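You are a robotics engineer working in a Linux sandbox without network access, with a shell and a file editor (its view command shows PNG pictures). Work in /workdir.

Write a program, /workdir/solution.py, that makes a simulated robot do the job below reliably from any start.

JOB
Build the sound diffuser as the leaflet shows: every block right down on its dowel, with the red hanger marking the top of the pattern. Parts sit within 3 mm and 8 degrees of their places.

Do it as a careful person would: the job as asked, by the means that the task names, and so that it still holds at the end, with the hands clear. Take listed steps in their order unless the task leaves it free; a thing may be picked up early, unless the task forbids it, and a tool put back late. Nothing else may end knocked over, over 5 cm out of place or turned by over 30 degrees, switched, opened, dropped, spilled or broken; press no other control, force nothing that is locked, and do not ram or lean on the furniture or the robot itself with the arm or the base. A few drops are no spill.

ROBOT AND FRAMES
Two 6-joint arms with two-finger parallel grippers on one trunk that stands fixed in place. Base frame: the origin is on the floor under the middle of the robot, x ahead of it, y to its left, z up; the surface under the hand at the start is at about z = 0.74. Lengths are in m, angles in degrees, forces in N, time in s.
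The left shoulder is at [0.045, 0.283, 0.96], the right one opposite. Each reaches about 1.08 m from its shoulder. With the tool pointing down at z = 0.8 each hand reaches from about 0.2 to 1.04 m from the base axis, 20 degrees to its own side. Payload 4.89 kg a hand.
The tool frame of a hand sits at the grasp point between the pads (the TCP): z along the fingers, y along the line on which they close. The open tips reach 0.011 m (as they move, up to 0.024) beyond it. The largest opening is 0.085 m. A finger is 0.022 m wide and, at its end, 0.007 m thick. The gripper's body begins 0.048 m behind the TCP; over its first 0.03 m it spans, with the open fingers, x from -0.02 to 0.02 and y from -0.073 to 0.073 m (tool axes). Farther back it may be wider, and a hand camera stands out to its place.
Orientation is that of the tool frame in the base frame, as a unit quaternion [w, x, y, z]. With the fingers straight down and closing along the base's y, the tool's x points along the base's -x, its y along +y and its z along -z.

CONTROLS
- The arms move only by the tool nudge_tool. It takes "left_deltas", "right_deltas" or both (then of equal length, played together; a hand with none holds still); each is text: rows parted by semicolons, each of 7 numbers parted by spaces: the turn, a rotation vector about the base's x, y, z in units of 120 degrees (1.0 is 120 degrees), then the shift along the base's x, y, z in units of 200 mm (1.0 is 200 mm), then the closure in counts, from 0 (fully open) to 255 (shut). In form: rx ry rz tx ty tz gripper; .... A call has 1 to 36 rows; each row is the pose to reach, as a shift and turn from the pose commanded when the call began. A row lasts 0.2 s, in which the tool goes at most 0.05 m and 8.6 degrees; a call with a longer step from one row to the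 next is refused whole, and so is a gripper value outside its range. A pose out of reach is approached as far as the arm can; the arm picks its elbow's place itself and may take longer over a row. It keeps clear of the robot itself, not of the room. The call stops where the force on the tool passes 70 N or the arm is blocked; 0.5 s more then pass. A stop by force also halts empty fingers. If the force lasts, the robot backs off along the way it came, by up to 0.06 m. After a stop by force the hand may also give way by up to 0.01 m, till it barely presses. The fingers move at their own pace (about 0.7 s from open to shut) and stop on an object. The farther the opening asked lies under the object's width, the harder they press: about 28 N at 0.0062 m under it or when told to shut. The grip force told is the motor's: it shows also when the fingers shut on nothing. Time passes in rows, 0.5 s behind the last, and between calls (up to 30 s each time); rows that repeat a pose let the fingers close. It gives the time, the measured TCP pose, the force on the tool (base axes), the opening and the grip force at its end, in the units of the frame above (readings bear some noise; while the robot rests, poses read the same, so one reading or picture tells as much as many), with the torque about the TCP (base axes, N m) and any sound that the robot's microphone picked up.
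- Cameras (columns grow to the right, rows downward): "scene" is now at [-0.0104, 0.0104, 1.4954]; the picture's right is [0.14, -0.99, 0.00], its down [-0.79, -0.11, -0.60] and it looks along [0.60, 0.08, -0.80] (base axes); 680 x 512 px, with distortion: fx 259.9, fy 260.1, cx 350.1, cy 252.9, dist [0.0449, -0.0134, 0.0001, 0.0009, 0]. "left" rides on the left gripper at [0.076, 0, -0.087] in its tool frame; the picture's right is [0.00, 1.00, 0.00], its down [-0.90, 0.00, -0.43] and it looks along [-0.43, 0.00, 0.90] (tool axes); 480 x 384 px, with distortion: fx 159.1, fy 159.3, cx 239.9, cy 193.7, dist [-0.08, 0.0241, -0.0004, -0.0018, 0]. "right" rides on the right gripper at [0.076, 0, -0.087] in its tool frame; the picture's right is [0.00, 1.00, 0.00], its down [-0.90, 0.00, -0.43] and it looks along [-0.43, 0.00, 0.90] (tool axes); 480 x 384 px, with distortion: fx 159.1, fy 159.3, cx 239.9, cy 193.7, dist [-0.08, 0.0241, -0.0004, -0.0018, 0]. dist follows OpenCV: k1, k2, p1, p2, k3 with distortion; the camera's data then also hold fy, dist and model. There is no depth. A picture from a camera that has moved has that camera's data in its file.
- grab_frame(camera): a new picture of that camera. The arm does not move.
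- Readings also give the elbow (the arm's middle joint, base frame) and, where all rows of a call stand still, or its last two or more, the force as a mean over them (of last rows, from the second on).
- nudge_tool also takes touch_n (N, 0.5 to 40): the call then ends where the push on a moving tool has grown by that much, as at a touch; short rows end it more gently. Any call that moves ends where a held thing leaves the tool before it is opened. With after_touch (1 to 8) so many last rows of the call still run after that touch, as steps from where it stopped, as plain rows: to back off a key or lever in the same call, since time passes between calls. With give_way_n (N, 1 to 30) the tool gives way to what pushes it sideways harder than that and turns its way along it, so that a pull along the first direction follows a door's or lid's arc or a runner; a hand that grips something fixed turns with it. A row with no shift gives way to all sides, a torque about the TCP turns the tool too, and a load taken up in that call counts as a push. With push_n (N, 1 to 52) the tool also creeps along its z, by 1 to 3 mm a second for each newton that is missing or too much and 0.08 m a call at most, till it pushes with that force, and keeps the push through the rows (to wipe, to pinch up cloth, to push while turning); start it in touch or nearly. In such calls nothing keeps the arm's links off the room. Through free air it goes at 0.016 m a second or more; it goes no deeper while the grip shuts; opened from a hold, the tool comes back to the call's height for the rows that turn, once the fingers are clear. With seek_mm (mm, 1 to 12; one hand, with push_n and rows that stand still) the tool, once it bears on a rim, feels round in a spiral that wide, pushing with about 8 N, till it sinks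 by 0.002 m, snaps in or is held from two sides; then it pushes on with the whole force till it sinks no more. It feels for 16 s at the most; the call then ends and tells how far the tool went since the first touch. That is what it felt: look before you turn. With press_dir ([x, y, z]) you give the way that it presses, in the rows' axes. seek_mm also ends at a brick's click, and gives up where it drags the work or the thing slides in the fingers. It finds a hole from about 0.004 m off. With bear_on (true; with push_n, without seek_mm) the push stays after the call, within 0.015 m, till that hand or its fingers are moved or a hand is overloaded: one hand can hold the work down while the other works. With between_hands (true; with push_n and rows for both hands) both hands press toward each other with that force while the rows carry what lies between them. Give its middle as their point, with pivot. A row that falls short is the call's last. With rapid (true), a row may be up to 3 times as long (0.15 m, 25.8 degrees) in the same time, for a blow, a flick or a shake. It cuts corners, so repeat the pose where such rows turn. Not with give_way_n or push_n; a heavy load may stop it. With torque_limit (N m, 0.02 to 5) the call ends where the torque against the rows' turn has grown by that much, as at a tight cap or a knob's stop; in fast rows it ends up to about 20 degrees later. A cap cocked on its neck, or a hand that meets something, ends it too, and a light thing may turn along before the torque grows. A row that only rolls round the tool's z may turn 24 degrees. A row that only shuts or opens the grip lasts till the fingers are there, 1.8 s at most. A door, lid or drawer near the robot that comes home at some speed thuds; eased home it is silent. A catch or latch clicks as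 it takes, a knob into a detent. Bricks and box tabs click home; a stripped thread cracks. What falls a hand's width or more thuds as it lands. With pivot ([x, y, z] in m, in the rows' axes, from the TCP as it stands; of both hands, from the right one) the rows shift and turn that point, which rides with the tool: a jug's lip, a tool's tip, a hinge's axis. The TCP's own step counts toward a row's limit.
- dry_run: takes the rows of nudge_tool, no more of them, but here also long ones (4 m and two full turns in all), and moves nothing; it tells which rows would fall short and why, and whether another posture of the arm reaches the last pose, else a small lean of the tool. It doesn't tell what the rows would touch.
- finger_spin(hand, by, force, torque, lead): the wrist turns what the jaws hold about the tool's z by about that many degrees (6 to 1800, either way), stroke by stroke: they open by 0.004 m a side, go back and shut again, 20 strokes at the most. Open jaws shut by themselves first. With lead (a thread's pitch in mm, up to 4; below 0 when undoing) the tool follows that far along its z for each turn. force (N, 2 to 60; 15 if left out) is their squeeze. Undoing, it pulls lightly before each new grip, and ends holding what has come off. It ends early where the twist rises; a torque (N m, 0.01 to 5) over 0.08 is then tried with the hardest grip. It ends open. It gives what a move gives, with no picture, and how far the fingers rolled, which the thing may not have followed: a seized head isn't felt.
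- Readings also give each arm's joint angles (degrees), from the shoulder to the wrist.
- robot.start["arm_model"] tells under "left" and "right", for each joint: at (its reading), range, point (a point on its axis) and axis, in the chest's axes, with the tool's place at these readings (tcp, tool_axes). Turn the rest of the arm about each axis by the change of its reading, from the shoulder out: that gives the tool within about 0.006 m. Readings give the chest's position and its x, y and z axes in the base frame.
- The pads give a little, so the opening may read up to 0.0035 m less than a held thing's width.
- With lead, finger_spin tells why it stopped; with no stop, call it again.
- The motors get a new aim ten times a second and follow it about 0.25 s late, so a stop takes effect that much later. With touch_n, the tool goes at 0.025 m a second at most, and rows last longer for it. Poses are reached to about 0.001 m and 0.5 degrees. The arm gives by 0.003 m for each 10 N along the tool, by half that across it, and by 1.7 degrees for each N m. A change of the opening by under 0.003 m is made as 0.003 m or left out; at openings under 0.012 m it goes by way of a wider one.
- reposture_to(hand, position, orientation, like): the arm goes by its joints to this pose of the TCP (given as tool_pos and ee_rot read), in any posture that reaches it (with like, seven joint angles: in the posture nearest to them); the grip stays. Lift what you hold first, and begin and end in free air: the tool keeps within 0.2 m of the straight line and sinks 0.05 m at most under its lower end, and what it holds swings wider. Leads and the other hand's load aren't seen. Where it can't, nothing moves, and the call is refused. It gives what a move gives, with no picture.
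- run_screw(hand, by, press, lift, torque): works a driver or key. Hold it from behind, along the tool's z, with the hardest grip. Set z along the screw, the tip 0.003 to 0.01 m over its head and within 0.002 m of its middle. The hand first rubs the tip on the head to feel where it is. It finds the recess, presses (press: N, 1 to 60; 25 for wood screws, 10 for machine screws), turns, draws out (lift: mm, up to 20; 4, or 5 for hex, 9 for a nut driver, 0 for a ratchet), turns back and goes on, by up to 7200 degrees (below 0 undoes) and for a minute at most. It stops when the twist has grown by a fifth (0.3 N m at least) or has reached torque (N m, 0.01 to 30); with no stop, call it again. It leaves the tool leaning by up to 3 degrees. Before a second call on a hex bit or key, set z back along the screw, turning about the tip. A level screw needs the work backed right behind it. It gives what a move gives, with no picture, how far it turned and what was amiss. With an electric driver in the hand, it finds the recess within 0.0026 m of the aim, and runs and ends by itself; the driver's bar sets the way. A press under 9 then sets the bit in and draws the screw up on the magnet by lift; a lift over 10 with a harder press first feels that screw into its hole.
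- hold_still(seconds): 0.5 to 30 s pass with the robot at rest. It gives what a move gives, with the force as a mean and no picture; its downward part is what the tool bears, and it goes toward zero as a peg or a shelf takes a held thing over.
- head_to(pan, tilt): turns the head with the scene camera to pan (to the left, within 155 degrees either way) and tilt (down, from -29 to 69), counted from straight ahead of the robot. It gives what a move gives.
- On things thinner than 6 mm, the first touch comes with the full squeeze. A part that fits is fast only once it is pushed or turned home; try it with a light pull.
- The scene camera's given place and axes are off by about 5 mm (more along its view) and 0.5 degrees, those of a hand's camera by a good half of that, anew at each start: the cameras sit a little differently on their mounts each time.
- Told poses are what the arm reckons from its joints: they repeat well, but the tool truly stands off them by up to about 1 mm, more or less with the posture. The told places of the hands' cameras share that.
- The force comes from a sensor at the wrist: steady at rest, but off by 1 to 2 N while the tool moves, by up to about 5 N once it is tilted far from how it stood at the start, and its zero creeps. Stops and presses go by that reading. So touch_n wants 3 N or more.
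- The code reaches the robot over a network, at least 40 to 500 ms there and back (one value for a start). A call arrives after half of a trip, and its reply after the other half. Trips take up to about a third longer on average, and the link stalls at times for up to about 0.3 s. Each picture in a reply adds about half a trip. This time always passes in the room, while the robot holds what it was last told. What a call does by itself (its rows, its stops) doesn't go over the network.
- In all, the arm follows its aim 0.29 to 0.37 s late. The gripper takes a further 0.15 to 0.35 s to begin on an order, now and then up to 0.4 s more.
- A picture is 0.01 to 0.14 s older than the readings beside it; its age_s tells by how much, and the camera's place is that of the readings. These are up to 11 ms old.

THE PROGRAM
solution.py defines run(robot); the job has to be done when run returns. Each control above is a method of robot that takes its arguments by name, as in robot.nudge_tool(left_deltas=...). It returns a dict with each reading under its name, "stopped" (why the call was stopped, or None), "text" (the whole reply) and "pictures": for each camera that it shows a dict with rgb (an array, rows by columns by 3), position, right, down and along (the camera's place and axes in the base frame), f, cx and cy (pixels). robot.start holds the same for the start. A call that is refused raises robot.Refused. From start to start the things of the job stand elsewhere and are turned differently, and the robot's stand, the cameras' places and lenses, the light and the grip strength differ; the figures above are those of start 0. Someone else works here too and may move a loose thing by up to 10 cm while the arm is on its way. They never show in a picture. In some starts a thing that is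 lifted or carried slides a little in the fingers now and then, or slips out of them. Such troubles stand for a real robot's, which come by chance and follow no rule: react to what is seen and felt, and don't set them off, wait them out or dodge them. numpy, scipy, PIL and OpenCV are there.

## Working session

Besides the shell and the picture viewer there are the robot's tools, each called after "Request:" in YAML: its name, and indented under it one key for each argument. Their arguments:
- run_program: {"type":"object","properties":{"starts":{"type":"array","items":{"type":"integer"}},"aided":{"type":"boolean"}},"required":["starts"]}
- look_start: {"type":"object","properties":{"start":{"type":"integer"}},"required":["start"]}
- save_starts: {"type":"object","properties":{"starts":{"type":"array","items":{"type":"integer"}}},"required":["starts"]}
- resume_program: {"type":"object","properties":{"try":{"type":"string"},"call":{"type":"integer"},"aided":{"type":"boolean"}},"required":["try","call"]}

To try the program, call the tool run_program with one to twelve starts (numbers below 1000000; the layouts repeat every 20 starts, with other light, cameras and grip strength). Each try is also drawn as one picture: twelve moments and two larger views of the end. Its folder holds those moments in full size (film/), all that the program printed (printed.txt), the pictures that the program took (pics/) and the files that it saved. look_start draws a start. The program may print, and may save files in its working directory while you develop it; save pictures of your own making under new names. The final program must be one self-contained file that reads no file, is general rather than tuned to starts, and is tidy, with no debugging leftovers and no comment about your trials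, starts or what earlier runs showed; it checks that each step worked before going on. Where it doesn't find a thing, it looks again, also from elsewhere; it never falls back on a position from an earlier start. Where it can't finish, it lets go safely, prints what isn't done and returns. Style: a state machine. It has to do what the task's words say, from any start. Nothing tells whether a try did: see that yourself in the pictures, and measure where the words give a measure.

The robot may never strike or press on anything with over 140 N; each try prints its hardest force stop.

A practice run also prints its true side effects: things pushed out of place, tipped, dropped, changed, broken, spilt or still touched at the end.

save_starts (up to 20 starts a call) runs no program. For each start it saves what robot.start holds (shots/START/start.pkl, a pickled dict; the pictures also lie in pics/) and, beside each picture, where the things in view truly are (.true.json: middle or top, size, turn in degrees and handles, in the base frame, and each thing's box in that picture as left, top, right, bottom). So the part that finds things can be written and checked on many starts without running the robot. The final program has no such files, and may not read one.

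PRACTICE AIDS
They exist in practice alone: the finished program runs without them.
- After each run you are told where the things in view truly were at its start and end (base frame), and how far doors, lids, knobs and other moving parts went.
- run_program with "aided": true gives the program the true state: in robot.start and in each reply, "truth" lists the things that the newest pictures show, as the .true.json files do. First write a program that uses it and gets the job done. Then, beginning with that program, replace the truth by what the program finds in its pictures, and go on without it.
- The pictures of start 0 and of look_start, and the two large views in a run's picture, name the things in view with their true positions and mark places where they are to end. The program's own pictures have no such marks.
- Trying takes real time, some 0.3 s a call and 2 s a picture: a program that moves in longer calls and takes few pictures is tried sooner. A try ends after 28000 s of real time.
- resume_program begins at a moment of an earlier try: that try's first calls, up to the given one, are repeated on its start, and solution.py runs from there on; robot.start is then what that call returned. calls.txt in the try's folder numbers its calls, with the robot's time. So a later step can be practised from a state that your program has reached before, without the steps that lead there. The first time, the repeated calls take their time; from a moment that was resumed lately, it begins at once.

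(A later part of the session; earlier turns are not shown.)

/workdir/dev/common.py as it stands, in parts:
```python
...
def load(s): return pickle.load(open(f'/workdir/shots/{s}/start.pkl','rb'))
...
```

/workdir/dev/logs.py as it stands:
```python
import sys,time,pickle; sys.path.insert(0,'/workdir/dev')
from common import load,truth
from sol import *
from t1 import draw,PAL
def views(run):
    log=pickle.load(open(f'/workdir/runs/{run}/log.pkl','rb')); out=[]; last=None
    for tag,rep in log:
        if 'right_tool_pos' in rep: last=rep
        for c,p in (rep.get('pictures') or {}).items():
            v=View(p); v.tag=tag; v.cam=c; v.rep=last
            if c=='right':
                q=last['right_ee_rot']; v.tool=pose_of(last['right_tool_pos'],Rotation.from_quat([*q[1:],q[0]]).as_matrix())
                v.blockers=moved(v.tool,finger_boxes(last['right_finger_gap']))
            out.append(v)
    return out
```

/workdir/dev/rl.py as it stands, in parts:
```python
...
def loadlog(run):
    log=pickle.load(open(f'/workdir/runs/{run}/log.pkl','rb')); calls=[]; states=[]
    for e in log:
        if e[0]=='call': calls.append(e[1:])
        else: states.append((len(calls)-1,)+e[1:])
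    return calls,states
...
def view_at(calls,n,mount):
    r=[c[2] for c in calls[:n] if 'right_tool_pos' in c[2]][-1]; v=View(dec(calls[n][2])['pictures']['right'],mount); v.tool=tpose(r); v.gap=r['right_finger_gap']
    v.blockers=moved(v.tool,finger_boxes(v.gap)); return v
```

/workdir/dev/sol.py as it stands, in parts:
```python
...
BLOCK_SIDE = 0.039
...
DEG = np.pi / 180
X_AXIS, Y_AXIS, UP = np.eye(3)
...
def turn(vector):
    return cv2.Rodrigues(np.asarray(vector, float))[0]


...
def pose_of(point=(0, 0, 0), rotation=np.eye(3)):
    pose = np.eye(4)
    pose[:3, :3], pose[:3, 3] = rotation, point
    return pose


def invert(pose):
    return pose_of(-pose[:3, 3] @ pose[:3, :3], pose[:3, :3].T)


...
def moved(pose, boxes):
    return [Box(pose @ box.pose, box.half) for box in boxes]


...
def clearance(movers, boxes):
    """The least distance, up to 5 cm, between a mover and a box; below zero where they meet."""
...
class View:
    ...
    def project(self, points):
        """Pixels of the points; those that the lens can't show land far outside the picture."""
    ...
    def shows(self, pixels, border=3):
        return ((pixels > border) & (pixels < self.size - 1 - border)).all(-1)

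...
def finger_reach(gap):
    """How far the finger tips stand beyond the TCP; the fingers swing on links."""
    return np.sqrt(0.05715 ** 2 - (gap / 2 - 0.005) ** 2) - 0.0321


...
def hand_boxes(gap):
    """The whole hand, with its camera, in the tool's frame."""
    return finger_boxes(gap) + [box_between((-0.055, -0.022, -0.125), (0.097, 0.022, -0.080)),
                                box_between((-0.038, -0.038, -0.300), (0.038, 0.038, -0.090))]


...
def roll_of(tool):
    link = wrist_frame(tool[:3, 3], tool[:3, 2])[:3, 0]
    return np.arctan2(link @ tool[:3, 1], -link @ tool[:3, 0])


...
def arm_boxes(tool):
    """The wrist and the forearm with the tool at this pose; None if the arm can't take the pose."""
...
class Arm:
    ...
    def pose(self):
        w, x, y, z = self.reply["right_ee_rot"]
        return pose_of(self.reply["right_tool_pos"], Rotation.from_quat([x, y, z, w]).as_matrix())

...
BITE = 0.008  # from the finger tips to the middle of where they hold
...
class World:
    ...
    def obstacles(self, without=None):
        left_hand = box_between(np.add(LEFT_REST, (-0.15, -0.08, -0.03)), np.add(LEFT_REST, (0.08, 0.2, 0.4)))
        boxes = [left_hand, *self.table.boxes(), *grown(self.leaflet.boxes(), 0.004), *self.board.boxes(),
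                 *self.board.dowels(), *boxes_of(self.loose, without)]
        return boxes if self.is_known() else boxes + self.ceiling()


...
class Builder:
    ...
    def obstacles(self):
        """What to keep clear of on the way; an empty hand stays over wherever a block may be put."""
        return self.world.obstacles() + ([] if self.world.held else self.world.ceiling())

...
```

```bash
cd /workdir; cat dev/parts/6_*.py; cat dev/rec.py dev/ed.py
```

```text
# ------------------------------------------------------------------------------- the state machine

class State(Enum):
    FIND_SCENE = auto()
    CALIBRATE = auto()
    READ_LEAFLET = auto()
    SURVEY = auto()
    CHOOSE = auto()
    APPROACH = auto()
    GRASP = auto()
    CARRY = auto()
    INSERT = auto()
    SET_DOWN = auto()
    RELEASE = auto()
    INSPECT = auto()
    FINISH = auto()
    DONE = auto()


class Stuck(Exception):
    """The job can't be carried on."""


class Builder:
    """Has a method for each state, which does that step, checks it and returns the next state."""

    def __init__(self, robot):
        self.robot, self.arm, self.world = robot, Arm(robot), World()
        self.mount = np.eye(4)
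        self.random = np.random.default_rng(0)
        self.attempts = Counter()
        self.view = self.view_tool = self.job = self.grip = None
        self.trouble = None

    def run(self):
        state = State.FIND_SCENE
        while state is not State.DONE:
            try:
                state = getattr(self, state.name.lower())()
            except (Stuck, self.robot.Refused) as trouble:
                self.trouble = self.trouble or trouble
                state = State.DONE if state is State.FINISH else State.FINISH
        self.report()

    # ------------------------------------------------------------------------------ shared steps

    def count(self, what, limit):
        """Counts an attempt at something, and gives up after too many."""
        self.attempts[what] += 1
        if self.attempts[what] > limit:
            raise Stuck(f"could not {what}")

    def parts(self):
        """The hand and what it holds, in the tool's frame."""
        if self.world.held:
            return hand_boxes(self.arm.gap) + [Box(self.grip, self.world.held.half)]
        return hand_boxes(max(self.arm.gap, self.arm.asked_gap))

    def obstacles(self):
        """What to keep clear of on the way; an empty hand stays over wherever a block may be put."""
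        return self.world.obstacles() + ([] if self.world.held else self.world.ceiling())

    def travel(self, goal):
        """Goes to the goal by a clear way. Tells whether it got there."""
        corners = None if goal is None else route(self.arm.pose, goal, self.parts(), self.obstacles())
        arrived = bool(corners) and self.arm.go_by(corners, 0.025 if self.world.held else ROW_SHIFT)
        return self.still_holds() and arrived

    def rise(self):
        return self.travel(hover_over(self.arm.pose, self.parts(), self.obstacles()))

    def still_holds(self):
        """Checks that a held block hasn't left the fingers; if it has, it counts as missing."""
        if self.world.held and not self.arm.holds_block():
            print(f"The {self.world.held.colour} block has slipped out of the fingers.")
            self.world.held = None
            self.arm.set_gap(OPEN_GAPS[0])
            return False
        return True

    def picture(self):
        """A labelled view from the hand's camera."""
        view = View(self.robot.grab_frame(camera="right")["pictures"]["right"], self.mount)
        view.blockers = moved(self.arm.pose, finger_boxes(self.arm.gap))
        load = moved(self.arm.pose, [Box(self.grip, self.world.held.half)]) if self.world.held else []
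        grey = view.mat_colour(self.world.mat, boxes_of(self.world.things()) + load)
        if grey is None:
            grey = self.view.grey if self.view else np.median(view.rgb, (0, 1))
        view.label(grey)
        self.view, self.view_tool = view, self.arm.pose
        return view

    def look(self, focus=None):
        """Takes a picture, forgets things that aren't where they were, and refits those near the focus."""
        view, world = self.picture(), self.world
        if world.held:
            self.check_grip(view)
            view.blockers += world.held.boxes()
            view.labels[np.isfinite(view.ranges(world.held.boxes()))] = LABEL["unseen"]
        for block in list(world.loose):
            boxes = boxes_of(world.things(), block)
            if focus is not None and distance(block.pose, focus) < 0.13:
                trial = copy(block)
                if block_merit(trial, [view], boxes, spread_of(block, 0.002, 3 * DEG)) > 0.5:
                    block.pose = trial.pose
                    settle_hole(block, view, boxes)
            match, count = colour_match(block, [view], boxes)
            if count >= 12 and match < 0.3:
                world.loose.remove(block)
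        if world.board_found:
            match, count = colour_match(world.board, [view], self.board_screens())
            world.board_found = count < 50 or match > 0.25
        return view

    def board_screens(self):
        return boxes_of([*self.world.loose, *self.world.board.blocks()])

    def check_grip(self, view):
        """Fits how the block sits in the fingers. Tells whether the view bears that out."""
        block, fits = self.world.held, []
        for shift, turned in ((0.0004, 0.15 * DEG), (0.006, 8 * DEG)):
            block.pose = self.arm.pose @ self.grip
            across = np.abs(self.grip[1, :3]) > 0.99
            spread = np.r_[np.where(across, 0.0003, shift), np.where(across | ~across.any(), turned, 0.15 * DEG)]
            fits.append((fit_pose(block, [view], [], spread)[0], block.pose))
        support, block.pose = fits[1] if fits[1][0] > fits[0][0] + 0.12 else fits[0]
        self.note_grip(block)
        return support > 0.4

    def note_grip(self, block):
        grip = invert(self.arm.pose) @ block.pose
        self.grip = between_pads(grip) if self.arm.holds_flat() else grip
        block.pose = self.arm.pose @ self.grip

    def look_for(self, points, normals, weights, near):
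        """Goes to where the camera shows the points best, and looks; None if it can't get there."""
        poses = viewpoints(self.world, self.view, self.view_tool, points, normals, weights, near, self.random)
        for pose in poses[:40]:
            if self.travel(pose):
                return self.look()
        return None

    def fit_board(self, view):
        """Refits the board to a view from close by. Tells whether it is there, and where it was."""
        board, before = self.world.board, self.world.board.pose
        support, count = fit_pose(board, [view], self.board_screens(), resting_spread(board, 0.002, 0.7 * DEG, 0.0006))
        self.world.board_found = support > 0.5 and count > 25
        return self.world.board_found and distance(board.pose, before) < 0.006

    # ------------------------------------------------------------------------------------ states

    def find_scene(self):
        """Takes the hands out of the head camera's way and finds the table, the board and the leaflet."""
        world, arm = self.world, self.arm
        self.count("find the table, the board and the leaflet", 6)
        aside = tool_pose(np.array(RIGHT_REST), -UP, 0)
        if not (arm.rest_left() and arm.go_by([at_height(arm.pose, max(arm.pose[2, 3], aside[2, 3])), aside])):
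            return State.FIND_SCENE
        view = View(self.robot.grab_frame(camera="scene")["pictures"]["scene"])
        found = find_table(view)
        if found:
            world.table, world.mat = found
            world.board, world.leaflet = find_board(world.table, [view]), find_leaflet(world.table, view)
            if world.board and world.leaflet:
                world.board_found = True
                return State.CALIBRATE
        self.robot.head_to(pan=self.random.uniform(-25, 25), tilt=self.random.uniform(35, 60))
        return State.FIND_SCENE

    def calibrate(self):
        """Looks at the board from several sides to learn how the hand's camera truly sits."""
        world, views = self.world, []
        self.count("calibrate the hand's camera on the board", 4)
        for roll, height in ((0, 0.17), (-100, 0.05), (0, 0.05), (100, 0.05)):
            point = np.r_[world.board.pose[:2, 3], CEILING_Z + height]
            for retreat in (0, 0.05, 0.1):
                if self.travel(tool_pose(point + retreat * unit(SHOULDER - point), -UP, roll * DEG)):
                    views.append(self.picture())
                    break
        board = find_board(world.table, views) if len(views) > 2 else None
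        mount, support = fit_mount(board, views, self.mount) if board else (None, 0)
        if support < 0.7:
            return State.FIND_SCENE
        self.mount, world.board = mount, board
        fit_pose(world.leaflet, views, [], [0.012, 0.012, 0.012, DEG, DEG, 1.5 * DEG])
        return State.SURVEY

    def survey(self):
        """Looks at the table from wherever shows most of what is unseen, until everything is found."""
        world, views = self.world, []
        self.count("keep track of the parts", 40)
        points = apply(world.table.pose, lattice(*[np.arange(0.05 - half, half - 0.04, 0.03)
                                                   for half in world.table.half], [0.04]))
        weights = 1.0 * (box_distance(world.leaflet.boxes()[0], points) > 0.02)
        for _ in range(10):
            view = self.look_for(points, UP, weights, 0.45)
            if view is None:
                continue
            views = [*views[-3:], view]
            weights = weights * np.where(view.sees(points, boxes_of(world.things())), 0.1, 1)
            if not world.board_found:
                board = find_board(world.table, views, world.board.filled, boxes_of(world.loose))
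                world.board, world.board_found = board or world.board, bool(board)
            if world.board_found:
                world.loose += find_blocks(world.table, views, world.missing(), world.things())
            if world.is_known():
                break
        if not world.board_found:
            raise Stuck("could not find the board")
        world.written_off += world.missing()
        return State.CARRY if world.held else State.CHOOSE if world.plan else State.READ_LEAFLET

    def read_leaflet(self):
        """Reads from the leaflet's plan which colour goes on which dowel."""
        world = self.world
        self.count("read the leaflet", 8)
        points = plan_points(world.leaflet, lattice(*[(-0.015, 0.015)] * 2))[:, :, 4].reshape(-1, 3)
        view = self.look_for(points, world.leaflet.pose[:3, 2], np.ones(len(points)), 0.2)
        if view:
            fit_pose(world.leaflet, [view], boxes_of(world.loose), [0.004, 0.004, 0.004, *[0.5 * DEG] * 3])
            world.plan = read_plan(world.leaflet, view, boxes_of(world.loose))
        return State.CHOOSE if world.plan else State.READ_LEAFLET

    def choose(self):
        """Plans the next move of a block, keeping to the leaflet's order of colours."""
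        world = self.world
        if not world.is_known():
            return State.SURVEY
        colour = next((colour for colour in BLOCK_HEIGHT if any(block.colour == colour for block in world.loose)), None)
        if colour is None:
            return State.INSPECT
        self.count(f"set the {colour} blocks", 30)
        self.job = next_job(world, colour)
        if self.job is None:
            self.count(f"get a grip on a {colour} block", 3)
            world.loose = [block for block in world.loose if block.colour != colour]
            return State.SURVEY
        return State.APPROACH

    def approach(self):
        """Goes over the block, and looks whether it is still there and can be taken as planned."""
        block, grip, gap, _ = self.job
        self.arm.asked_gap, expected = gap, block.pose
        if not self.travel(hover_over(block.pose @ invert(grip), self.parts(), self.obstacles())):
            return State.CHOOSE
        view = self.look(focus=block.pose)
        boxes = boxes_of(self.world.things(), block)
        if block in self.world.loose and block_merit(copy(block), [view], boxes, spread_of(block, 0.001, DEG)) < 0.35:
            self.world.loose.remove(block)
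        if (not self.world.is_known() or distance(block.pose, expected) > 0.01
                or angle(block.pose, expected) > 15 * DEG):
            return State.CHOOSE
        self.arm.asked_gap = opening_for(self.world, block, grip)[0] or FULL_GAP
        return State.CHOOSE if self.arm.asked_gap == FULL_GAP else State.GRASP

    def grasp(self):
        """Goes down round the block, shuts the fingers on it and fits how it sits in them."""
        world, arm, (block, grip, _, _) = self.world, self.arm, self.job
        opening = arm.asked_gap
        if arm.lower_to(block.pose @ invert(grip)):
            arm.set_gap(SQUEEZE_GAP)
        if arm.holds_block():
            view = self.picture()
            boxes = boxes_of(world.things(), block)
            self.note_grip(block)
            if block_merit(block, [view], boxes, spread_of(block, 0.002, (1 if arm.holds_flat() else 8) * DEG)) > 0.25:
                world.loose.remove(block)
                world.held = block
                self.note_grip(block)
                return State.CARRY
        arm.set_gap(opening)
        world.loose.remove(block)
        return State.SURVEY

    def carry(self):
        """Takes the block over its dowel, and looks there at the board and at the block."""
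        world, cell, block = self.world, self.job.cell, self.world.held
        if block is None or not world.is_known():
            return State.SURVEY
        self.count(f"carry a block to cell {cell}", 12 if cell else 60)
        goals = seat_goals(world.board, cell, block.colour) if cell and self.arm.holds_flat() else []
        tool = placement(world, block, self.grip, goals, SEAT_LEAN, self.arm.pose)
        if tool is None:
            return State.SET_DOWN
        if not self.travel(hover_over(tool, self.parts(), self.obstacles())):
            return State.CARRY
        view = self.look()
        if not self.fit_board(view) or distance(self.target(), tool) > 0.006:
            return State.CARRY
        return State.INSERT

    def target(self):
        """The pose of the tool, nearest to its present one, at which the held block is seated."""
        goals = seat_goals(self.world.board, self.job.cell, self.world.held.colour)
        return min((goal @ invert(self.grip) for goal in goals), key=lambda tool: angle(tool, self.arm.pose))

    def insert(self):
        """Lowers the block between its neighbours onto the dowel, until it is right down."""
        world, arm, cell = self.world, self.arm, self.job.cell
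        tool = self.target()
        ledges = [0, DOWEL_Z - FLOOR_Z] + [BLOCK_HEIGHT[colour] for other, colour in world.board.filled.items()
                                           if np.abs(np.subtract(other, cell)).max() == 1]
        arm.lower_to(shifted(tool, -0.005 * UP), tool[2, 3] + np.array(ledges))
        if self.still_holds() and 0.002 < arm.pose[2, 3] - tool[2, 3] < ledges[1] + 0.003:
            arm.press(arm.pose[2, 3] - tool[2, 3] + 0.008)
        if self.still_holds() and arm.pose[2, 3] > tool[2, 3] + 0.003:
            arm.seek(3)
        if not self.still_holds():
            return State.SURVEY
        if arm.pose[2, 3] < tool[2, 3] + 0.003:
            return State.RELEASE
        self.rise()
        return State.CARRY

    def set_down(self):
        """Puts the block on a free spot of the table, standing if it can."""
        world, arm, block = self.world, self.arm, self.world.held
        self.count("set a block down", 40)
        self.job = self.job._replace(cell=None)
        for upright in (True, False):
            tool = placement(world, block, self.grip, table_goals(world, block, upright), TABLE_LEAN, arm.pose)
            if tool is not None:
                break
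        else:
            raise Stuck("found no place to set a block down")
        grip = self.grip
        if not self.travel(hover_over(tool, self.parts(), self.obstacles())):
            return State.CARRY
        self.look()
        goal, tool = tool @ grip, tool @ grip @ invert(self.grip)
        if not world.is_known() or angle(tool, arm.pose) > 5 * DEG:
            return State.CARRY
        arm.lower_to(shifted(tool, -0.008 * UP), [tool[2, 3]])
        if not self.still_holds() or arm.pose[2, 3] > tool[2, 3] + 0.008:
            return State.SURVEY
        block.pose = goal
        return State.RELEASE

    def release(self):
        """Lets go, rises and looks whether the block has stayed where it was put."""
        world, cell, block = self.world, self.job.cell, self.world.held
        self.arm.set_gap(self.arm.gap + RELEASE_ROOM)
        world.held = None
        if cell:
            world.board.filled[cell] = block.colour
        else:
            world.loose.append(block)
        self.rise()
        view = self.look(focus=None if cell else block.pose)
        if cell and self.fit_board(view):
            offset = seat_offset(world.board, cell, [view])
            print(f"{block.colour} block on dowel {cell}: {1000 * offset:.1f} mm from its place")
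        return State.CHOOSE

    def inspect(self):
        return State.FINISH

    def finish(self):
        """Lets go of anything held where it can't fall, and takes the hand clear."""
        if self.world.board_found:
            self.rise()
            self.travel(tool_pose(np.array(RIGHT_REST), -UP, 0))
        return State.DONE

    def report(self):
        world = self.world
        if self.trouble:
            print(f"Stopped: {self.trouble}.")
        undone = [cell for cell in Board.cells() if not world.board or cell not in world.board.filled]
        print(f"Not done: no block on the dowels {undone}." if undone else "Done: all blocks are on their dowels.")


def run(robot):
    Builder(robot).run()


# ---- development only: records replies and states
import pickle, time, traceback, io, contextlib
class _Rec:
    def __init__(s, robot):
        s._r = robot; s.Refused = robot.Refused; s.start = robot.start; s.log = []
        s._keep('start', {}, robot.start)
    def _keep(s, name, kw, rep):
        r = {k: v for k, v in rep.items() if k not in ('pictures', 'text')}
        r['pictures'] = {c: {**p, 'rgb': cv2.imencode('.png', p['rgb'])[1]} for c, p in (rep.get('pictures') or {}).items()}
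        s.log.append(('call', name, kw, r))
    def __getattr__(s, name):
        def f(**kw):
            rep = getattr(s._r, name)(**kw); s._keep(name, kw, rep); return rep
        return f
def _snap(b):
    w = b.world
    return dict(board=w.board and (w.board.pose.copy(), dict(w.board.filled), w.board_found), loose=[(x.colour, x.pose.copy()) for x in w.loose],
                held=w.held and w.held.colour, grip=b.grip, tool=b.arm.pose, cell=b.job and b.job.cell, mount=b.mount, clock=b.arm.reply['clock'])
def run(robot):
    rec = _Rec(robot); b = Builder(rec); t0 = time.time()
    def wrap(st):
        f = getattr(b, st.name.lower())
        def g():
            c = time.process_time(); r = f(); rec.log.append(('state', st.name, r.name, dict(_snap(b), cpu=time.process_time() - c, rt=time.time() - t0))); return r
        setattr(b, st.name.lower(), g)
    for st in State:
        if st is not State.DONE: wrap(st)
    out = io.StringIO()
    try:
        with contextlib.redirect_stdout(out): b.run()
    except Exception:
        print(traceback.format_exc()[-900:])
    finally:
        open('out.txt', 'w').write(out.getvalue()); pickle.dump(rec.log, open('log.pkl', 'wb'))
    print('\n'.join(l for l in out.getvalue().splitlines() if 'mm from' not in l)[-500:], 'real %.0fs' % (time.time() - t0), 'calls', sum(x[0] == 'call' for x in rec.log))
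def sub(part,*pairs):
    import glob
    p=glob.glob(f'/workdir/dev/parts/{part}*.py')[0]; s=open(p).read()
    for a,b in zip(pairs[::2],pairs[1::2]):
        if isinstance(a,tuple):
            i=s.index(a[0]); j=s.index(a[1],i+1); s=s[:i]+b+s[j:]
        else:
            assert s.count(a)==1,(s.count(a),a); s=s.replace(a,b)
    open(p,'w').write(s)
```

```bash
cd /workdir; cat dev/rl.py dev/show.py dev/odd.py dev/tm.py dev/t7.py dev/t6.py dev/t10.py dev/t1.py; ls runs; nproc; free -g
```

```text
from logs import *
np.set_printoptions(suppress=True,linewidth=200)
def loadlog(run):
    log=pickle.load(open(f'/workdir/runs/{run}/log.pkl','rb')); calls=[]; states=[]
    for e in log:
        if e[0]=='call': calls.append(e[1:])
        else: states.append((len(calls)-1,)+e[1:])
    return calls,states
def dec(r):
    r=dict(r); r['pictures']={c:{**p,'rgb':cv2.imdecode(p['rgb'],1)} for c,p in r['pictures'].items()}; return r
def tpose(r):
    q=r['right_ee_rot']; return pose_of(r['right_tool_pos'],Rotation.from_quat([*q[1:],q[0]]).as_matrix())
class End(BaseException): pass
class Replay:
    class Refused(Exception): pass
    def __init__(s,calls,stop=10**9): s.calls=calls; s.n=0; s.start=dec(calls[0][2]); s.stop=stop
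    def __getattr__(s,name):
        def f(**kw):
            s.n+=1
            if s.n>=min(len(s.calls),s.stop+1): raise End()
            if s.calls[s.n][0]!=name: print('diverged at',s.n,name,s.calls[s.n][0]); raise End()
            return dec(s.calls[s.n][2])
        return f
def view_at(calls,n,mount):
    r=[c[2] for c in calls[:n] if 'right_tool_pos' in c[2]][-1]; v=View(dec(calls[n][2])['pictures']['right'],mount); v.tool=tpose(r); v.gap=r['right_finger_gap']
    v.blockers=moved(v.tool,finger_boxes(v.gap)); return v
import sys,pickle,numpy as np
log=pickle.load(open(f'/workdir/runs/{sys.argv[1]}/log.pkl','rb')); a=int(sys.argv[2]) if len(sys.argv)>2 else 0; b=int(sys.argv[3]) if len(sys.argv)>3 else 10**9
n=-1; pend=[]
for e in log:
    if e[0]=='call':
        n+=1; _,name,kw,r=e
        if name=='grab_frame': pend.append('P%d'%n)
        elif name=='nudge_tool':
            rows=(kw.get('right_deltas') or kw.get('left_deltas')).count(';')+1
            pend.append('%s%d'%('S' if 'seek_mm' in kw else 'T' if 'touch_n' in kw else 'm',rows)+(('!'+r['stopped'].split(': ')[1][:22]+'@%.4f'%r['right_tool_pos'][2]) if r['stopped'] else ''))
        else: pend.append(name)
    else:
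        _,s,nx,d=e
        if a<=n<=b: print(n,'%.0fs'%d['clock'],s,'>',nx,d['held'] or '',d['cell'] or '',len(d['loose']),' '.join(pend),'cpu%.1f'%d['cpu'])
        pend=[]
import sys,pickle,glob,re,numpy as np
NORMAL={('FIND_SCENE','CALIBRATE'),('CALIBRATE','SURVEY'),('SURVEY','READ_LEAFLET'),('READ_LEAFLET','CHOOSE'),('CHOOSE','APPROACH'),('APPROACH','GRASP'),('GRASP','CARRY'),('CARRY','INSERT'),('INSERT','RELEASE'),('RELEASE','CHOOSE'),('CHOOSE','INSPECT'),('INSPECT','FINISH'),('FINISH','DONE'),('SET_DOWN','RELEASE')}
for run in sorted(glob.glob(f'/workdir/runs/{sys.argv[1]}*'),key=lambda r:int(r.split('start')[1])):
    log=pickle.load(open(run+'/log.pkl','rb')); n=-1; pend=[]; ins=[]; lines=[]
    for e in log:
        if e[0]=='call':
            n+=1; _,name,kw,r=e
            if name=='grab_frame': pend.append('P')
            elif name=='nudge_tool':
                t='S' if 'seek_mm' in kw else 'T' if 'touch_n' in kw else 'm'
                st=r['stopped']
                pend.append(t+('' if not st else '!' if 'as much as was asked' in st or 'it sank' in st else '!['+st.split(': ')[1][:18]+'@%s]'%np.round(r['right_tool_pos'],2).tolist()))
            else: pend.append(name)
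        else:
            _,s,nx,d=e; p=''.join(pend)
            if s=='INSERT': ins.append({'T!':'.','T!T!':'p'}.get(p,'('+p+')'))
            if (s,nx) not in NORMAL or '[' in p or (s=='SURVEY' and p.count('P')>3) or d['cpu']>4: lines.append('%d %s>%s %s %s cpu%.0f'%(n,s,nx,(d['held'] or '')[:2],p,d['cpu']))
            pend=[]
    offs=[float(x) for x in re.findall(r': (\S+) mm from',open(run+'/out.txt').read())]
    print(run.split('/')[-1],''.join(ins),'max off',offs and max(offs),len(offs)); 
    if lines: print('    '+' | '.join(lines))
# things that changed their true place without being the held block
import sys,pickle,glob,numpy as np
for run in sorted(glob.glob(f'/workdir/runs/{sys.argv[1]}*'),key=lambda r:int(r.split('start')[1])):
    log=pickle.load(open(run+'/log.pkl','rb')); n=-1; known=[]; tool=None; out=[]; state=''; board=None
    for e in log:
        if e[0]!='call': state=e[2]; continue
        n+=1; _,name,kw,r=e
        if 'right_tool_pos' in r: tool=np.array(r['right_tool_pos']); gap=r['right_finger_gap']
        if not r['pictures']: continue
        for t in r.get('truth',[]):
            c=np.array(t['centre'])
            if 'board' in t['name']:
                if board is not None and np.linalg.norm(c-board)>.004: out.append('%d board moved %s'%(n,((c-board)*1e3).round()))
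                board=c; continue
            if any(np.linalg.norm(c-k)<.004 for k in known): continue
            known.append(c)
            held=np.linalg.norm((c-tool)[:2])<.045 and gap<.045
            seated=board is not None and np.linalg.norm((c-board)[:2])<.1 and t['tilt']<2 and abs(t['foot_top_z'][0]-.76)<.002
            if n>3 and not held and not seated: out.append('%d %s %s h%d tilt%s z%s'%(n,state,c[:2],max(t['size'],key=lambda x:abs(x-.039))*1e3,t['tilt'],t['foot_top_z']))
    print(run.split('/')[-1]); print('   '+'\n   '.join(out))
from rl import *
calls,states=loadlog(sys.argv[1])
st=[s for s in states if s[1]=='SURVEY'][0]
for c,p in st[3]['loose']: print(c,p[:3,3].round(3),p[2,2].round(2))
print(step_between(np.eye(4),st[3]['mount'])*[1e3,1e3,1e3,57,57,57])
for i,(n,s,nx,d) in enumerate(states):
    if s=='CARRY' and nx=='INSERT':
        b=Board(d['board'][0]); col=d['held']; g=d['grip']; g0=states[i-1][3]['grip']
        out=[]
        for k in range(n+1,states[i+1][0]+1):
            r=calls[k][2]; t=tpose(r); bl=t@g; seat=b.seat(d['cell'],col)
            e=apply(invert(seat),apply(bl,[0,0,-BLOCK_HEIGHT[col]/2]))+[0,0,BLOCK_HEIGHT[col]/2]
            rot=min((turn_vector((invert(seat)@spun(bl,q*np.pi/2))[:3,:3]) for q in range(4)),key=np.linalg.norm)
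            out.append('%s %s'%((e*1e3).round(1),(rot/DEG).round(1)))
        t=d['tool']; nb=states[i+2][3]['board'][0]
        print(col[:2],d['cell'],'camdir',(invert(b.pose)@t)[:2,0].round().astype(int),'grip',(g[:3,3]*1e3).round(1),'dg',(step_between(g0,g)*[1e3,1e3,1e3,57,57,57]).round(1)[:3],'bz%.1f'%((b.pose[2,3]-.74)*1e3),' | '.join(out),'bmove',(step_between(b.pose,nb)*[1e3,1e3,1e3,57,57,57]).round(1)[[0,1,2,5]])
from t3 import *
FIX={8:(1.03,-0.035,4),9:(0.955,-0.045,30)}
for s in map(int,sys.argv[1:] or range(20)):
    v=View(load(s)['pictures']['scene']); w=World(); w.table,w.mat=find_table(v); w.leaflet=find_leaflet(w.table,v)
    th=truth(s)[0]; w.board=Board(pose_of([*(np.array(th['centre'])-turn(th['yaw']*DEG*UP)@[0,.014,0])[:2],.74],turn(th['yaw']*DEG*UP))); w.board_found=True
    w.loose=true_blocks(s)
    ex=find_blocks(w.table,[v],w.missing(),w.things()) if s not in FIX else [Block('brown',pose_of([*FIX[s][:2],.79],turn(FIX[s][2]*DEG*UP)))]; w.loose+=ex; w.written_off=w.missing()
    P='blue white brown orange brown orange white blue white blue orange brown orange brown blue white'.split(); w.plan=dict(zip(Board.cells(),P))
    out=[]; t0=time.time(); cur=tool_pose(np.array(RIGHT_REST),-UP,0)
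    for it in range(30):
        col=next((c for c in BLOCK_HEIGHT if any(b.colour==c for b in w.loose)),None)
        if not col: break
        j=next_job(w,col)
        if not j: out.append('STUCK '+col+str([b.pose[:2,3].round(3) for b in w.loose if b.colour==col])); break
        t=j.block.pose@invert(j.grip); h=hover_over(t,hand_boxes(j.gap),w.obstacles()+w.ceiling()); r=h is not None and route(cur,h,hand_boxes(j.gap),w.obstacles()+w.ceiling())
        w.loose.remove(j.block); w.held=j.block; parts=hand_boxes(.039)+[Box(j.grip,j.block.half)]
        p=placement(w,j.block,j.grip,seat_goals(w.board,j.cell,col) if j.cell else table_goals(w,j.block,True),TABLE_LEAN,t)
        h2=hover_over(p,parts,w.obstacles()); r2=h2 is not None and route(t,h2,parts,w.obstacles()); w.held=None; cur=p
        if j.cell: w.board.filled[j.cell]=col
        else: j.block.pose=p@j.grip; w.loose.append(j.block)
        out.append(j.block.colour[:2]+('' if j.cell else '>T')+('%d'%round(lean_of(t)/DEG) if lean_of(t)>.05 else '')+('' if j.gap==.064 else 'g%d'%(j.gap*1e3))+('' if r else '!R1')+('' if r2 else '!R2')+('v' if r and len(r)>3 else '')+('V' if r2 and len(r2)>3 else '')+('' if abs(j.grip[1,:3]).max()>.99 else 'skew%.0f'%(np.arccos(abs(j.grip[1,:3]).max())/DEG)))
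    print(s,len(ex),dict(w.written_off),'%.1fs'%(time.time()-t0),' '.join(out))
from rl import *
import io,contextlib
calls,states=loadlog('009_start8'); b=Builder(Replay(calls,189))
orig=b.choose
def ch():
    pickle.dump(b.world,open('/tmp/w8.pkl','wb')); return orig()
b.choose=ch
try:
    with contextlib.redirect_stdout(io.StringIO()): b.run()
except End: pass
w=pickle.load(open('/tmp/w8.pkl','rb'))
uv=lambda p:(np.array([p[0]-p[1],p[0]+p[1]])/2**.5).round(4)
for x in w.loose: print(x.colour,x.pose[:3,3],uv(x.pose[:3,3]),heading(x.pose[:3,0])/DEG, 'in leaflet frame',apply(invert(w.leaflet.pose),x.pose[:3,3]))
print(uv(w.table.pose[:3,3]),w.table.half,heading(w.table.pose[:3,0])/DEG,uv(apply(w.leaflet.pose,[.21,0,0])),apply(w.leaflet.pose,[.21,0,0]),heading(w.leaflet.pose[:3,0])/DEG)
ims=[]
for n in (191,193,195,197,200,202,204,206):
    if calls[n][0]=='grab_frame':
        v=view_at(calls,n,b.mount); v.label(np.array([110,110,110.])); ims.append(draw(v,[w.leaflet]+w.loose))
cv2.imwrite('/workdir/pics/a.png',np.vstack([np.hstack(ims[:3]),np.hstack(ims[3:6])]))
import sys,time; sys.path.insert(0,'/workdir/dev')
from common import load,truth,pickle
from sol import *
PAL=np.array([(150,150,150),(60,140,60),(120,200,230),(0,0,255),(255,255,255),(0,130,255),(220,100,0),(40,50,110),(0,0,0)],np.uint8)
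def draw(view,things,scale=1):
    im=cv2.resize(view.rgb[...,::-1].astype(np.uint8),None,fx=scale,fy=scale,interpolation=cv2.INTER_CUBIC)
    for t in things:
        s=scan_edges(t,view,[],2)
        if s:
            o,f=nearest_edges(s)
            for p,k in zip(s.pixel,f&(abs(o)<.8)): cv2.circle(im,tuple(np.rint((p+.5)*scale-.5).astype(int).tolist()),0 if scale<3 else 1,(0,255,0) if k else (255,0,255),-1)
    return im
if __name__=='__main__':
  ims=[]
  for s in range(20):
    t0=time.time(); v=View(load(s)['pictures']['scene']); r=find_table(v)
    if r is None: print(s,'no table'); continue
    table,mat=r; b=find_board(table,[v]); lf=find_leaflet(table,v); th=truth(s)[0]
    c=np.array(th['centre'])-turn(th['yaw']*DEG*UP)@[0,.014,0]; uv=lambda p:np.array([p[0]-p[1],p[0]+p[1]])/2**.5
    print(s,'table',uv(table.pose[:3,3]).round(3),(2*table.half).round(3),round(heading(table.pose[:3,0])/DEG,1),len(table.boxes()),len(mat),v.grey.round(),
      'board',b and (((b.pose[:2,3]-c[:2])*1000).round(),round(heading(b.pose[:3,0])/DEG-th['yaw'])),'leaf',lf and ((uv(lf.pose[:3,3])-uv(table.pose[:3,3])).round(3),lf.pose[2,3].round(3),round(heading(lf.pose[:3,0])/DEG,1),round(np.arcsin(lf.pose[2,1])/DEG,1)),'%.1fs'%(time.time()-t0))
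    if s in(3,5,7,8): ims.append(np.vstack([draw(v,[x for x in(b,lf) if x])[90:380,160:540],PAL[v.labels][90:380,160:540]]))
  cv2.imwrite('/workdir/pics/a.png',cv2.resize(np.hstack(ims),None,fx=1.25,fy=1.25))
002_start8
003_start0
004_start0
005_start0
006_start0
007_start1
007_start11
007_start3
007_start5
007_start7
007_start8
008_start12
009_start10
009_start13
009_start14
009_start2
009_start4
009_start6
009_start8
009_start9
2
               total        used        free      shared  buff/cache   available
Mem:               3           0           3           0           0           3
Swap:              0           0           0
```

```bash
cd /workdir/dev; cat > t11.py <<'EOF'
from rl import *
w=pickle.load(open('/tmp/w8.pkl','rb'))
blk=[b for b in w.loose if b.colour=='brown'][0]
print(blk.pose.round(3)); 
names=['left','table','wallA','wallB','leaflet']
obs=w.obstacles(without=blk)[:5]
for b in obs: print(b.pose[:3,3].round(3), b.half.round(3))
res=[]
top=.05
for yaw in range(0,360,5):
  for tilt in np.arange(-80,81,5):
    for depth in (0.012,0.02,0.03):
        rotation = turn(yaw*DEG * UP) @ turn((np.pi + tilt*DEG) * Y_AXIS)
        bite=(top-depth)*UP
        g=invert(pose_of(bite - (finger_reach(BLOCK_SIDE) - BITE) * rotation[:, 2], rotation))
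        tool=blk.pose@invert(g)
        arm=arm_boxes(tool)
        if arm is None: continue
        wd=2*np.abs(g[1,:3])@blk.half
        parts=moved(tool,hand_boxes(wd+.008))
        c=[min(clearance(parts,[o]),9) for o in obs]+[clearance(arm,obs)]
        res.append((min(c),yaw,tilt,depth,wd,np.round(np.array(c)*1e3,1),round(roll_of(tool)/DEG)))
res.sort(key=lambda r:-r[0])
for r in res[:25]: print(r)
print()
for r in [r for r in res if r[1]%90==0][:10]: print(r)
EOF
python3 t11.py
```

```text
[[ 0.735 -0.678 -0.     1.029]
 [ 0.678  0.735 -0.    -0.031]
 [ 0.    -0.     1.     0.79 ]
 [ 0.     0.     0.     1.   ]]
[0.265 0.58  1.305] [0.115 0.14  0.215]
[0.726 0.019 0.69 ] [0.328 0.4   0.05 ]
[1.121 0.413 0.74 ] [0.25 2.   2.  ]
[ 1.172 -0.427  0.74 ] [2.   0.25 2.  ]
[0.894 0.218 0.813] [0.214 0.152 0.129]
(np.float64(-0.003848525270822245), 0, np.int64(-55), 0.012, np.float64(0.03899999999999999), array([50. , 50. , 50. , 50. , -2. , -3.8]), -22)
(np.float64(-0.003848525270822245), 180, np.int64(55), 0.012, np.float64(0.03900000000000001), array([50. , 50. , 50. , 50. , -2. , -3.8]), 158)
(np.float64(-0.004325359259629208), 0, np.int64(-50), 0.012, np.float64(0.03899999999999998), array([50. , 50. , 50. , 50. , -4.3, -0.9]), -24)
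(np.float64(-0.004325359259629208), 180, np.int64(50), 0.012, np.float64(0.03900000000000001), array([50. , 50. , 50. , 50. , -4.3, -0.9]), 156)
(np.float64(-0.006013112836602275), 0, np.int64(-55), 0.02, np.float64(0.03899999999999999), array([50., 50., 50., 50., -6., -4.]), -22)
(np.float64(-0.00601311283660233), 180, np.int64(55), 0.02, np.float64(0.03900000000000001), array([50., 50., 50., 50., -6., -4.]), 158)
(np.float64(-0.006579412344783986), 185, np.int64(40), 0.012, np.float64(0.04225066719273673), array([50. , 50. , 50. , 50. , -4.6, -6.6]), 148)
(np.float64(-0.006579412344784152), 5, np.int64(-40), 0.012, np.float64(0.04225066719273674), array([50. , 50. , 50. , 50. , -4.6, -6.6]), -32)
(np.float64(-0.006991815899191095), 0, np.int64(-45), 0.012, np.float64(0.039), array([50. , 50. , 50. , 50. , -7. ,  1.7]), -25)
(np.float64(-0.006991815899191095), 180, np.int64(45), 0.012, np.float64(0.03900000000000001), array([50. , 50. , 50. , 50. , -7. ,  1.7]), 155)
(np.float64(-0.007228086175879639), 175, np.int64(55), 0.012, np.float64(0.04225066719273674), array([50. , 50. , 50. , 50. , -7.2, 10.6]), 162)
(np.float64(-0.007228086175879639), 355, np.int64(-55), 0.012, np.float64(0.04225066719273675), array([50. , 50. , 50. , 50. , -7.2, 10.6]), -18)
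(np.float64(-0.007295553521811715), 180, np.int64(60), 0.012, np.float64(0.03900000000000001), array([50. , 50. , 50. , 50. , -1.6, -7.3]), 160)
(np.float64(-0.007295553521811882), 0, np.int64(-60), 0.012, np.float64(0.039), array([50. , 50. , 50. , 50. , -1.6, -7.3]), -20)
(np.float64(-0.007379867895707715), 0, np.int64(-60), 0.02, np.float64(0.039), array([50. , 43.3, 50. , 50. , -4.1, -7.4]), -20)
(np.float64(-0.007379867895707715), 180, np.int64(60), 0.02, np.float64(0.03900000000000001), array([50. , 50. , 50. , 50. , -4.1, -7.4]), 160)
(np.float64(-0.007416532932345704), 175, np.int64(60), 0.012, np.float64(0.04225066719273674), array([50. , 50. , 50. , 50. , -7.4,  8.1]), 164)
(np.float64(-0.007416532932345704), 355, np.int64(-60), 0.012, np.float64(0.04225066719273675), array([50. , 50. , 50. , 50. , -7.4,  8.1]), -16)
(np.float64(-0.007547965889343783), 175, np.int64(65), 0.012, np.float64(0.04225066719273674), array([50. , 50. , 50. , 50. , -7.5,  4.9]), 166)
(np.float64(-0.007547965889343811), 355, np.int64(-65), 0.012, np.float64(0.04225066719273675), array([50. , 40.1, 50. , 50. , -7.5,  4.9]), -14)
(np.float64(-0.008322547695523291), 0, np.int64(-50), 0.02, np.float64(0.03899999999999998), array([50. , 50. , 50. , 50. , -8.3, -1. ]), -24)
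(np.float64(-0.008322547695523319), 180, np.int64(50), 0.02, np.float64(0.03900000000000001), array([50. , 50. , 50. , 50. , -8.3, -1. ]), 156)
(np.float64(-0.008594329979332072), 5, np.int64(-40), 0.02, np.float64(0.04225066719273674), array([50. , 50. , 50. , 50. , -8.6, -6.8]), -32)
(np.float64(-0.008594330151376367), 185, np.int64(40), 0.02, np.float64(0.04225066719273673), array([50. , 50. , 50. , 50. , -8.6, -6.8]), 148)
(np.float64(-0.009023236798034295), 175, np.int64(60), 0.02, np.float64(0.04225066719273674), array([50., 50., 50., 50., -9.,  8.]), 164)

(np.float64(-0.003848525270822245), 0, np.int64(-55), 0.012, np.float64(0.03899999999999999), array([50. , 50. , 50. , 50. , -2. , -3.8]), -22)
(np.float64(-0.003848525270822245), 180, np.int64(55), 0.012, np.float64(0.03900000000000001), array([50. , 50. , 50. , 50. , -2. , -3.8]), 158)
(np.float64(-0.004325359259629208), 0, np.int64(-50), 0.012, np.float64(0.03899999999999998), array([50. , 50. , 50. , 50. , -4.3, -0.9]), -24)
(np.float64(-0.004325359259629208), 180, np.int64(50), 0.012, np.float64(0.03900000000000001), array([50. , 50. , 50. , 50. , -4.3, -0.9]), 156)
(np.float64(-0.006013112836602275), 0, np.int64(-55), 0.02, np.float64(0.03899999999999999), array([50., 50., 50., 50., -6., -4.]), -22)
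(np.float64(-0.00601311283660233), 180, np.int64(55), 0.02, np.float64(0.03900000000000001), array([50., 50., 50., 50., -6., -4.]), 158)
(np.float64(-0.006991815899191095), 0, np.int64(-45), 0.012, np.float64(0.039), array([50. , 50. , 50. , 50. , -7. ,  1.7]), -25)
(np.float64(-0.006991815899191095), 180, np.int64(45), 0.012, np.float64(0.03900000000000001), array([50. , 50. , 50. , 50. , -7. ,  1.7]), 155)
(np.float64(-0.007295553521811715), 180, np.int64(60), 0.012, np.float64(0.03900000000000001), array([50. , 50. , 50. , 50. , -1.6, -7.3]), 160)
(np.float64(-0.007295553521811882), 0, np.int64(-60), 0.012, np.float64(0.039), array([50. , 50. , 50. , 50. , -1.6, -7.3]), -20)
```

Request:
look_start:
  start: 8

```text
clock: 0.0
left_tool_pos: [0.563, 0.3302, 0.9873]
left_ee_rot: [0.0, 0.0, 1.0, 0.0]
left_contact_force: [0.0, 0.0, 0.0]
left_ft_torque: [0.0, 0.0, 0.0]
left_finger_gap: 0.0851
left_gripper_force: 0.1
left_joint angles: [-5.1, 4.5, 0.0, 108.8, 113.2, 90.0, -5.1]
left_elbow: [0.0939, 0.4161, 1.3842]
right_tool_pos: [0.681, -0.1988, 0.9999]
right_ee_rot: [0.0, -0.001, 1.0, 0.0]
right_contact_force: [0.0, 0.0, 0.0]
right_ft_torque: [0.0, 0.0, 0.0]
right_finger_gap: 0.0851
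right_gripper_force: 0.1
right_joint angles: [7.9, 23.4, 0.0, 82.7, 106.1, 90.0, 7.8]
right_elbow: [0.2261, -0.39, 1.35]
chest position: [-0.0001, -0.0, 0.9601]
chest axes: [[1.0, 0.0, 0.0], [0.0, 1.0, 0.0], [0.0, 0.0, 1.0]]
head pan, tilt: [5.2, 50.9]
pictures: runs/010_start8/pics/000_scene.png, runs/010_start8/pics/000_right.png, runs/010_start8/pics/000_left.png
```

View /workdir/runs/010_start8/pics/000_scene.png

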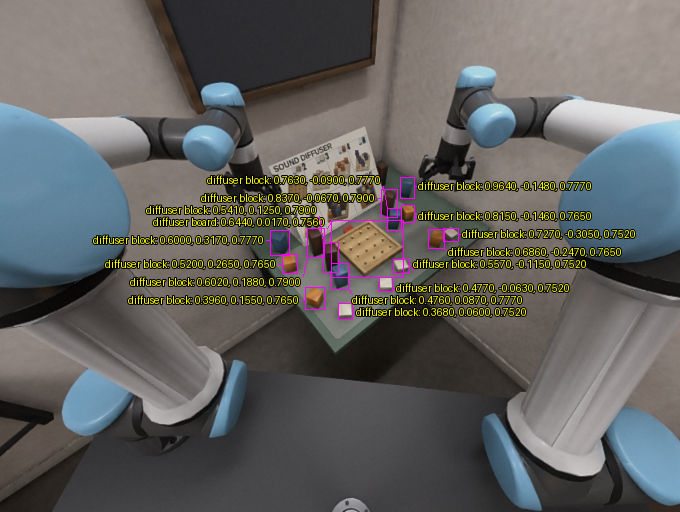

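```bash
cd /workdir/dev; cat > t12.py <<'EOF'
from rl import *
calls,states=loadlog('009_start8')
mount=states[-1][3]['mount']
w=pickle.load(open('/tmp/w8.pkl','rb'))
blk=[b for b in w.loose if b.colour=='brown'][0]
c=[]
for n,(name,kw,r) in enumerate(calls):
    if name=='grab_frame' and 'right' in r['pictures']:
        v=view_at(calls,n,mount); p=v.project(blk.pose[:3,3])
        if v.shows(p,20): c.append((np.linalg.norm(v.eye-blk.pose[:3,3]),n,p,v))
c.sort(key=lambda x:x[0]); ims=[]
for d,n,p,v in c[:6]:
    print(n,d,p,v.eye)
    x,y=np.clip(p.astype(int),[80,64],[400,320]); ims.append(cv2.resize(v.rgb[y-64:y+64,x-80:x+80,::-1].astype(np.uint8),None,fx=3,fy=3,interpolation=cv2.INTER_CUBIC))
cv2.imwrite('/workdir/pics/a.png',np.vstack([np.hstack(ims[:3]),np.hstack(ims[3:6])]))
EOF
python3 t12.py
```

```text
138 0.21762039562398344 [356.50090944 232.92176082] [ 0.8577677 -0.1213577  0.8888411]
135 0.25877330117513153 [329.32416264 189.02818563] [ 0.86071889 -0.12018719  0.9648003 ]
22 0.2627651837132013 [92.35453519 95.96732105] [ 0.83795988 -0.0826777   0.96243574]
20 0.29177651500990387 [145.49982639 205.31497762] [ 0.95940656 -0.18090177  1.03019913]
183 0.30364694225577943 [316.50889558 293.48848807] [ 0.76285824 -0.03086225  0.93562513]
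102 0.30832648924531814 [427.27920415 141.66719916] [ 0.79352705 -0.06764257  0.98520082]
```

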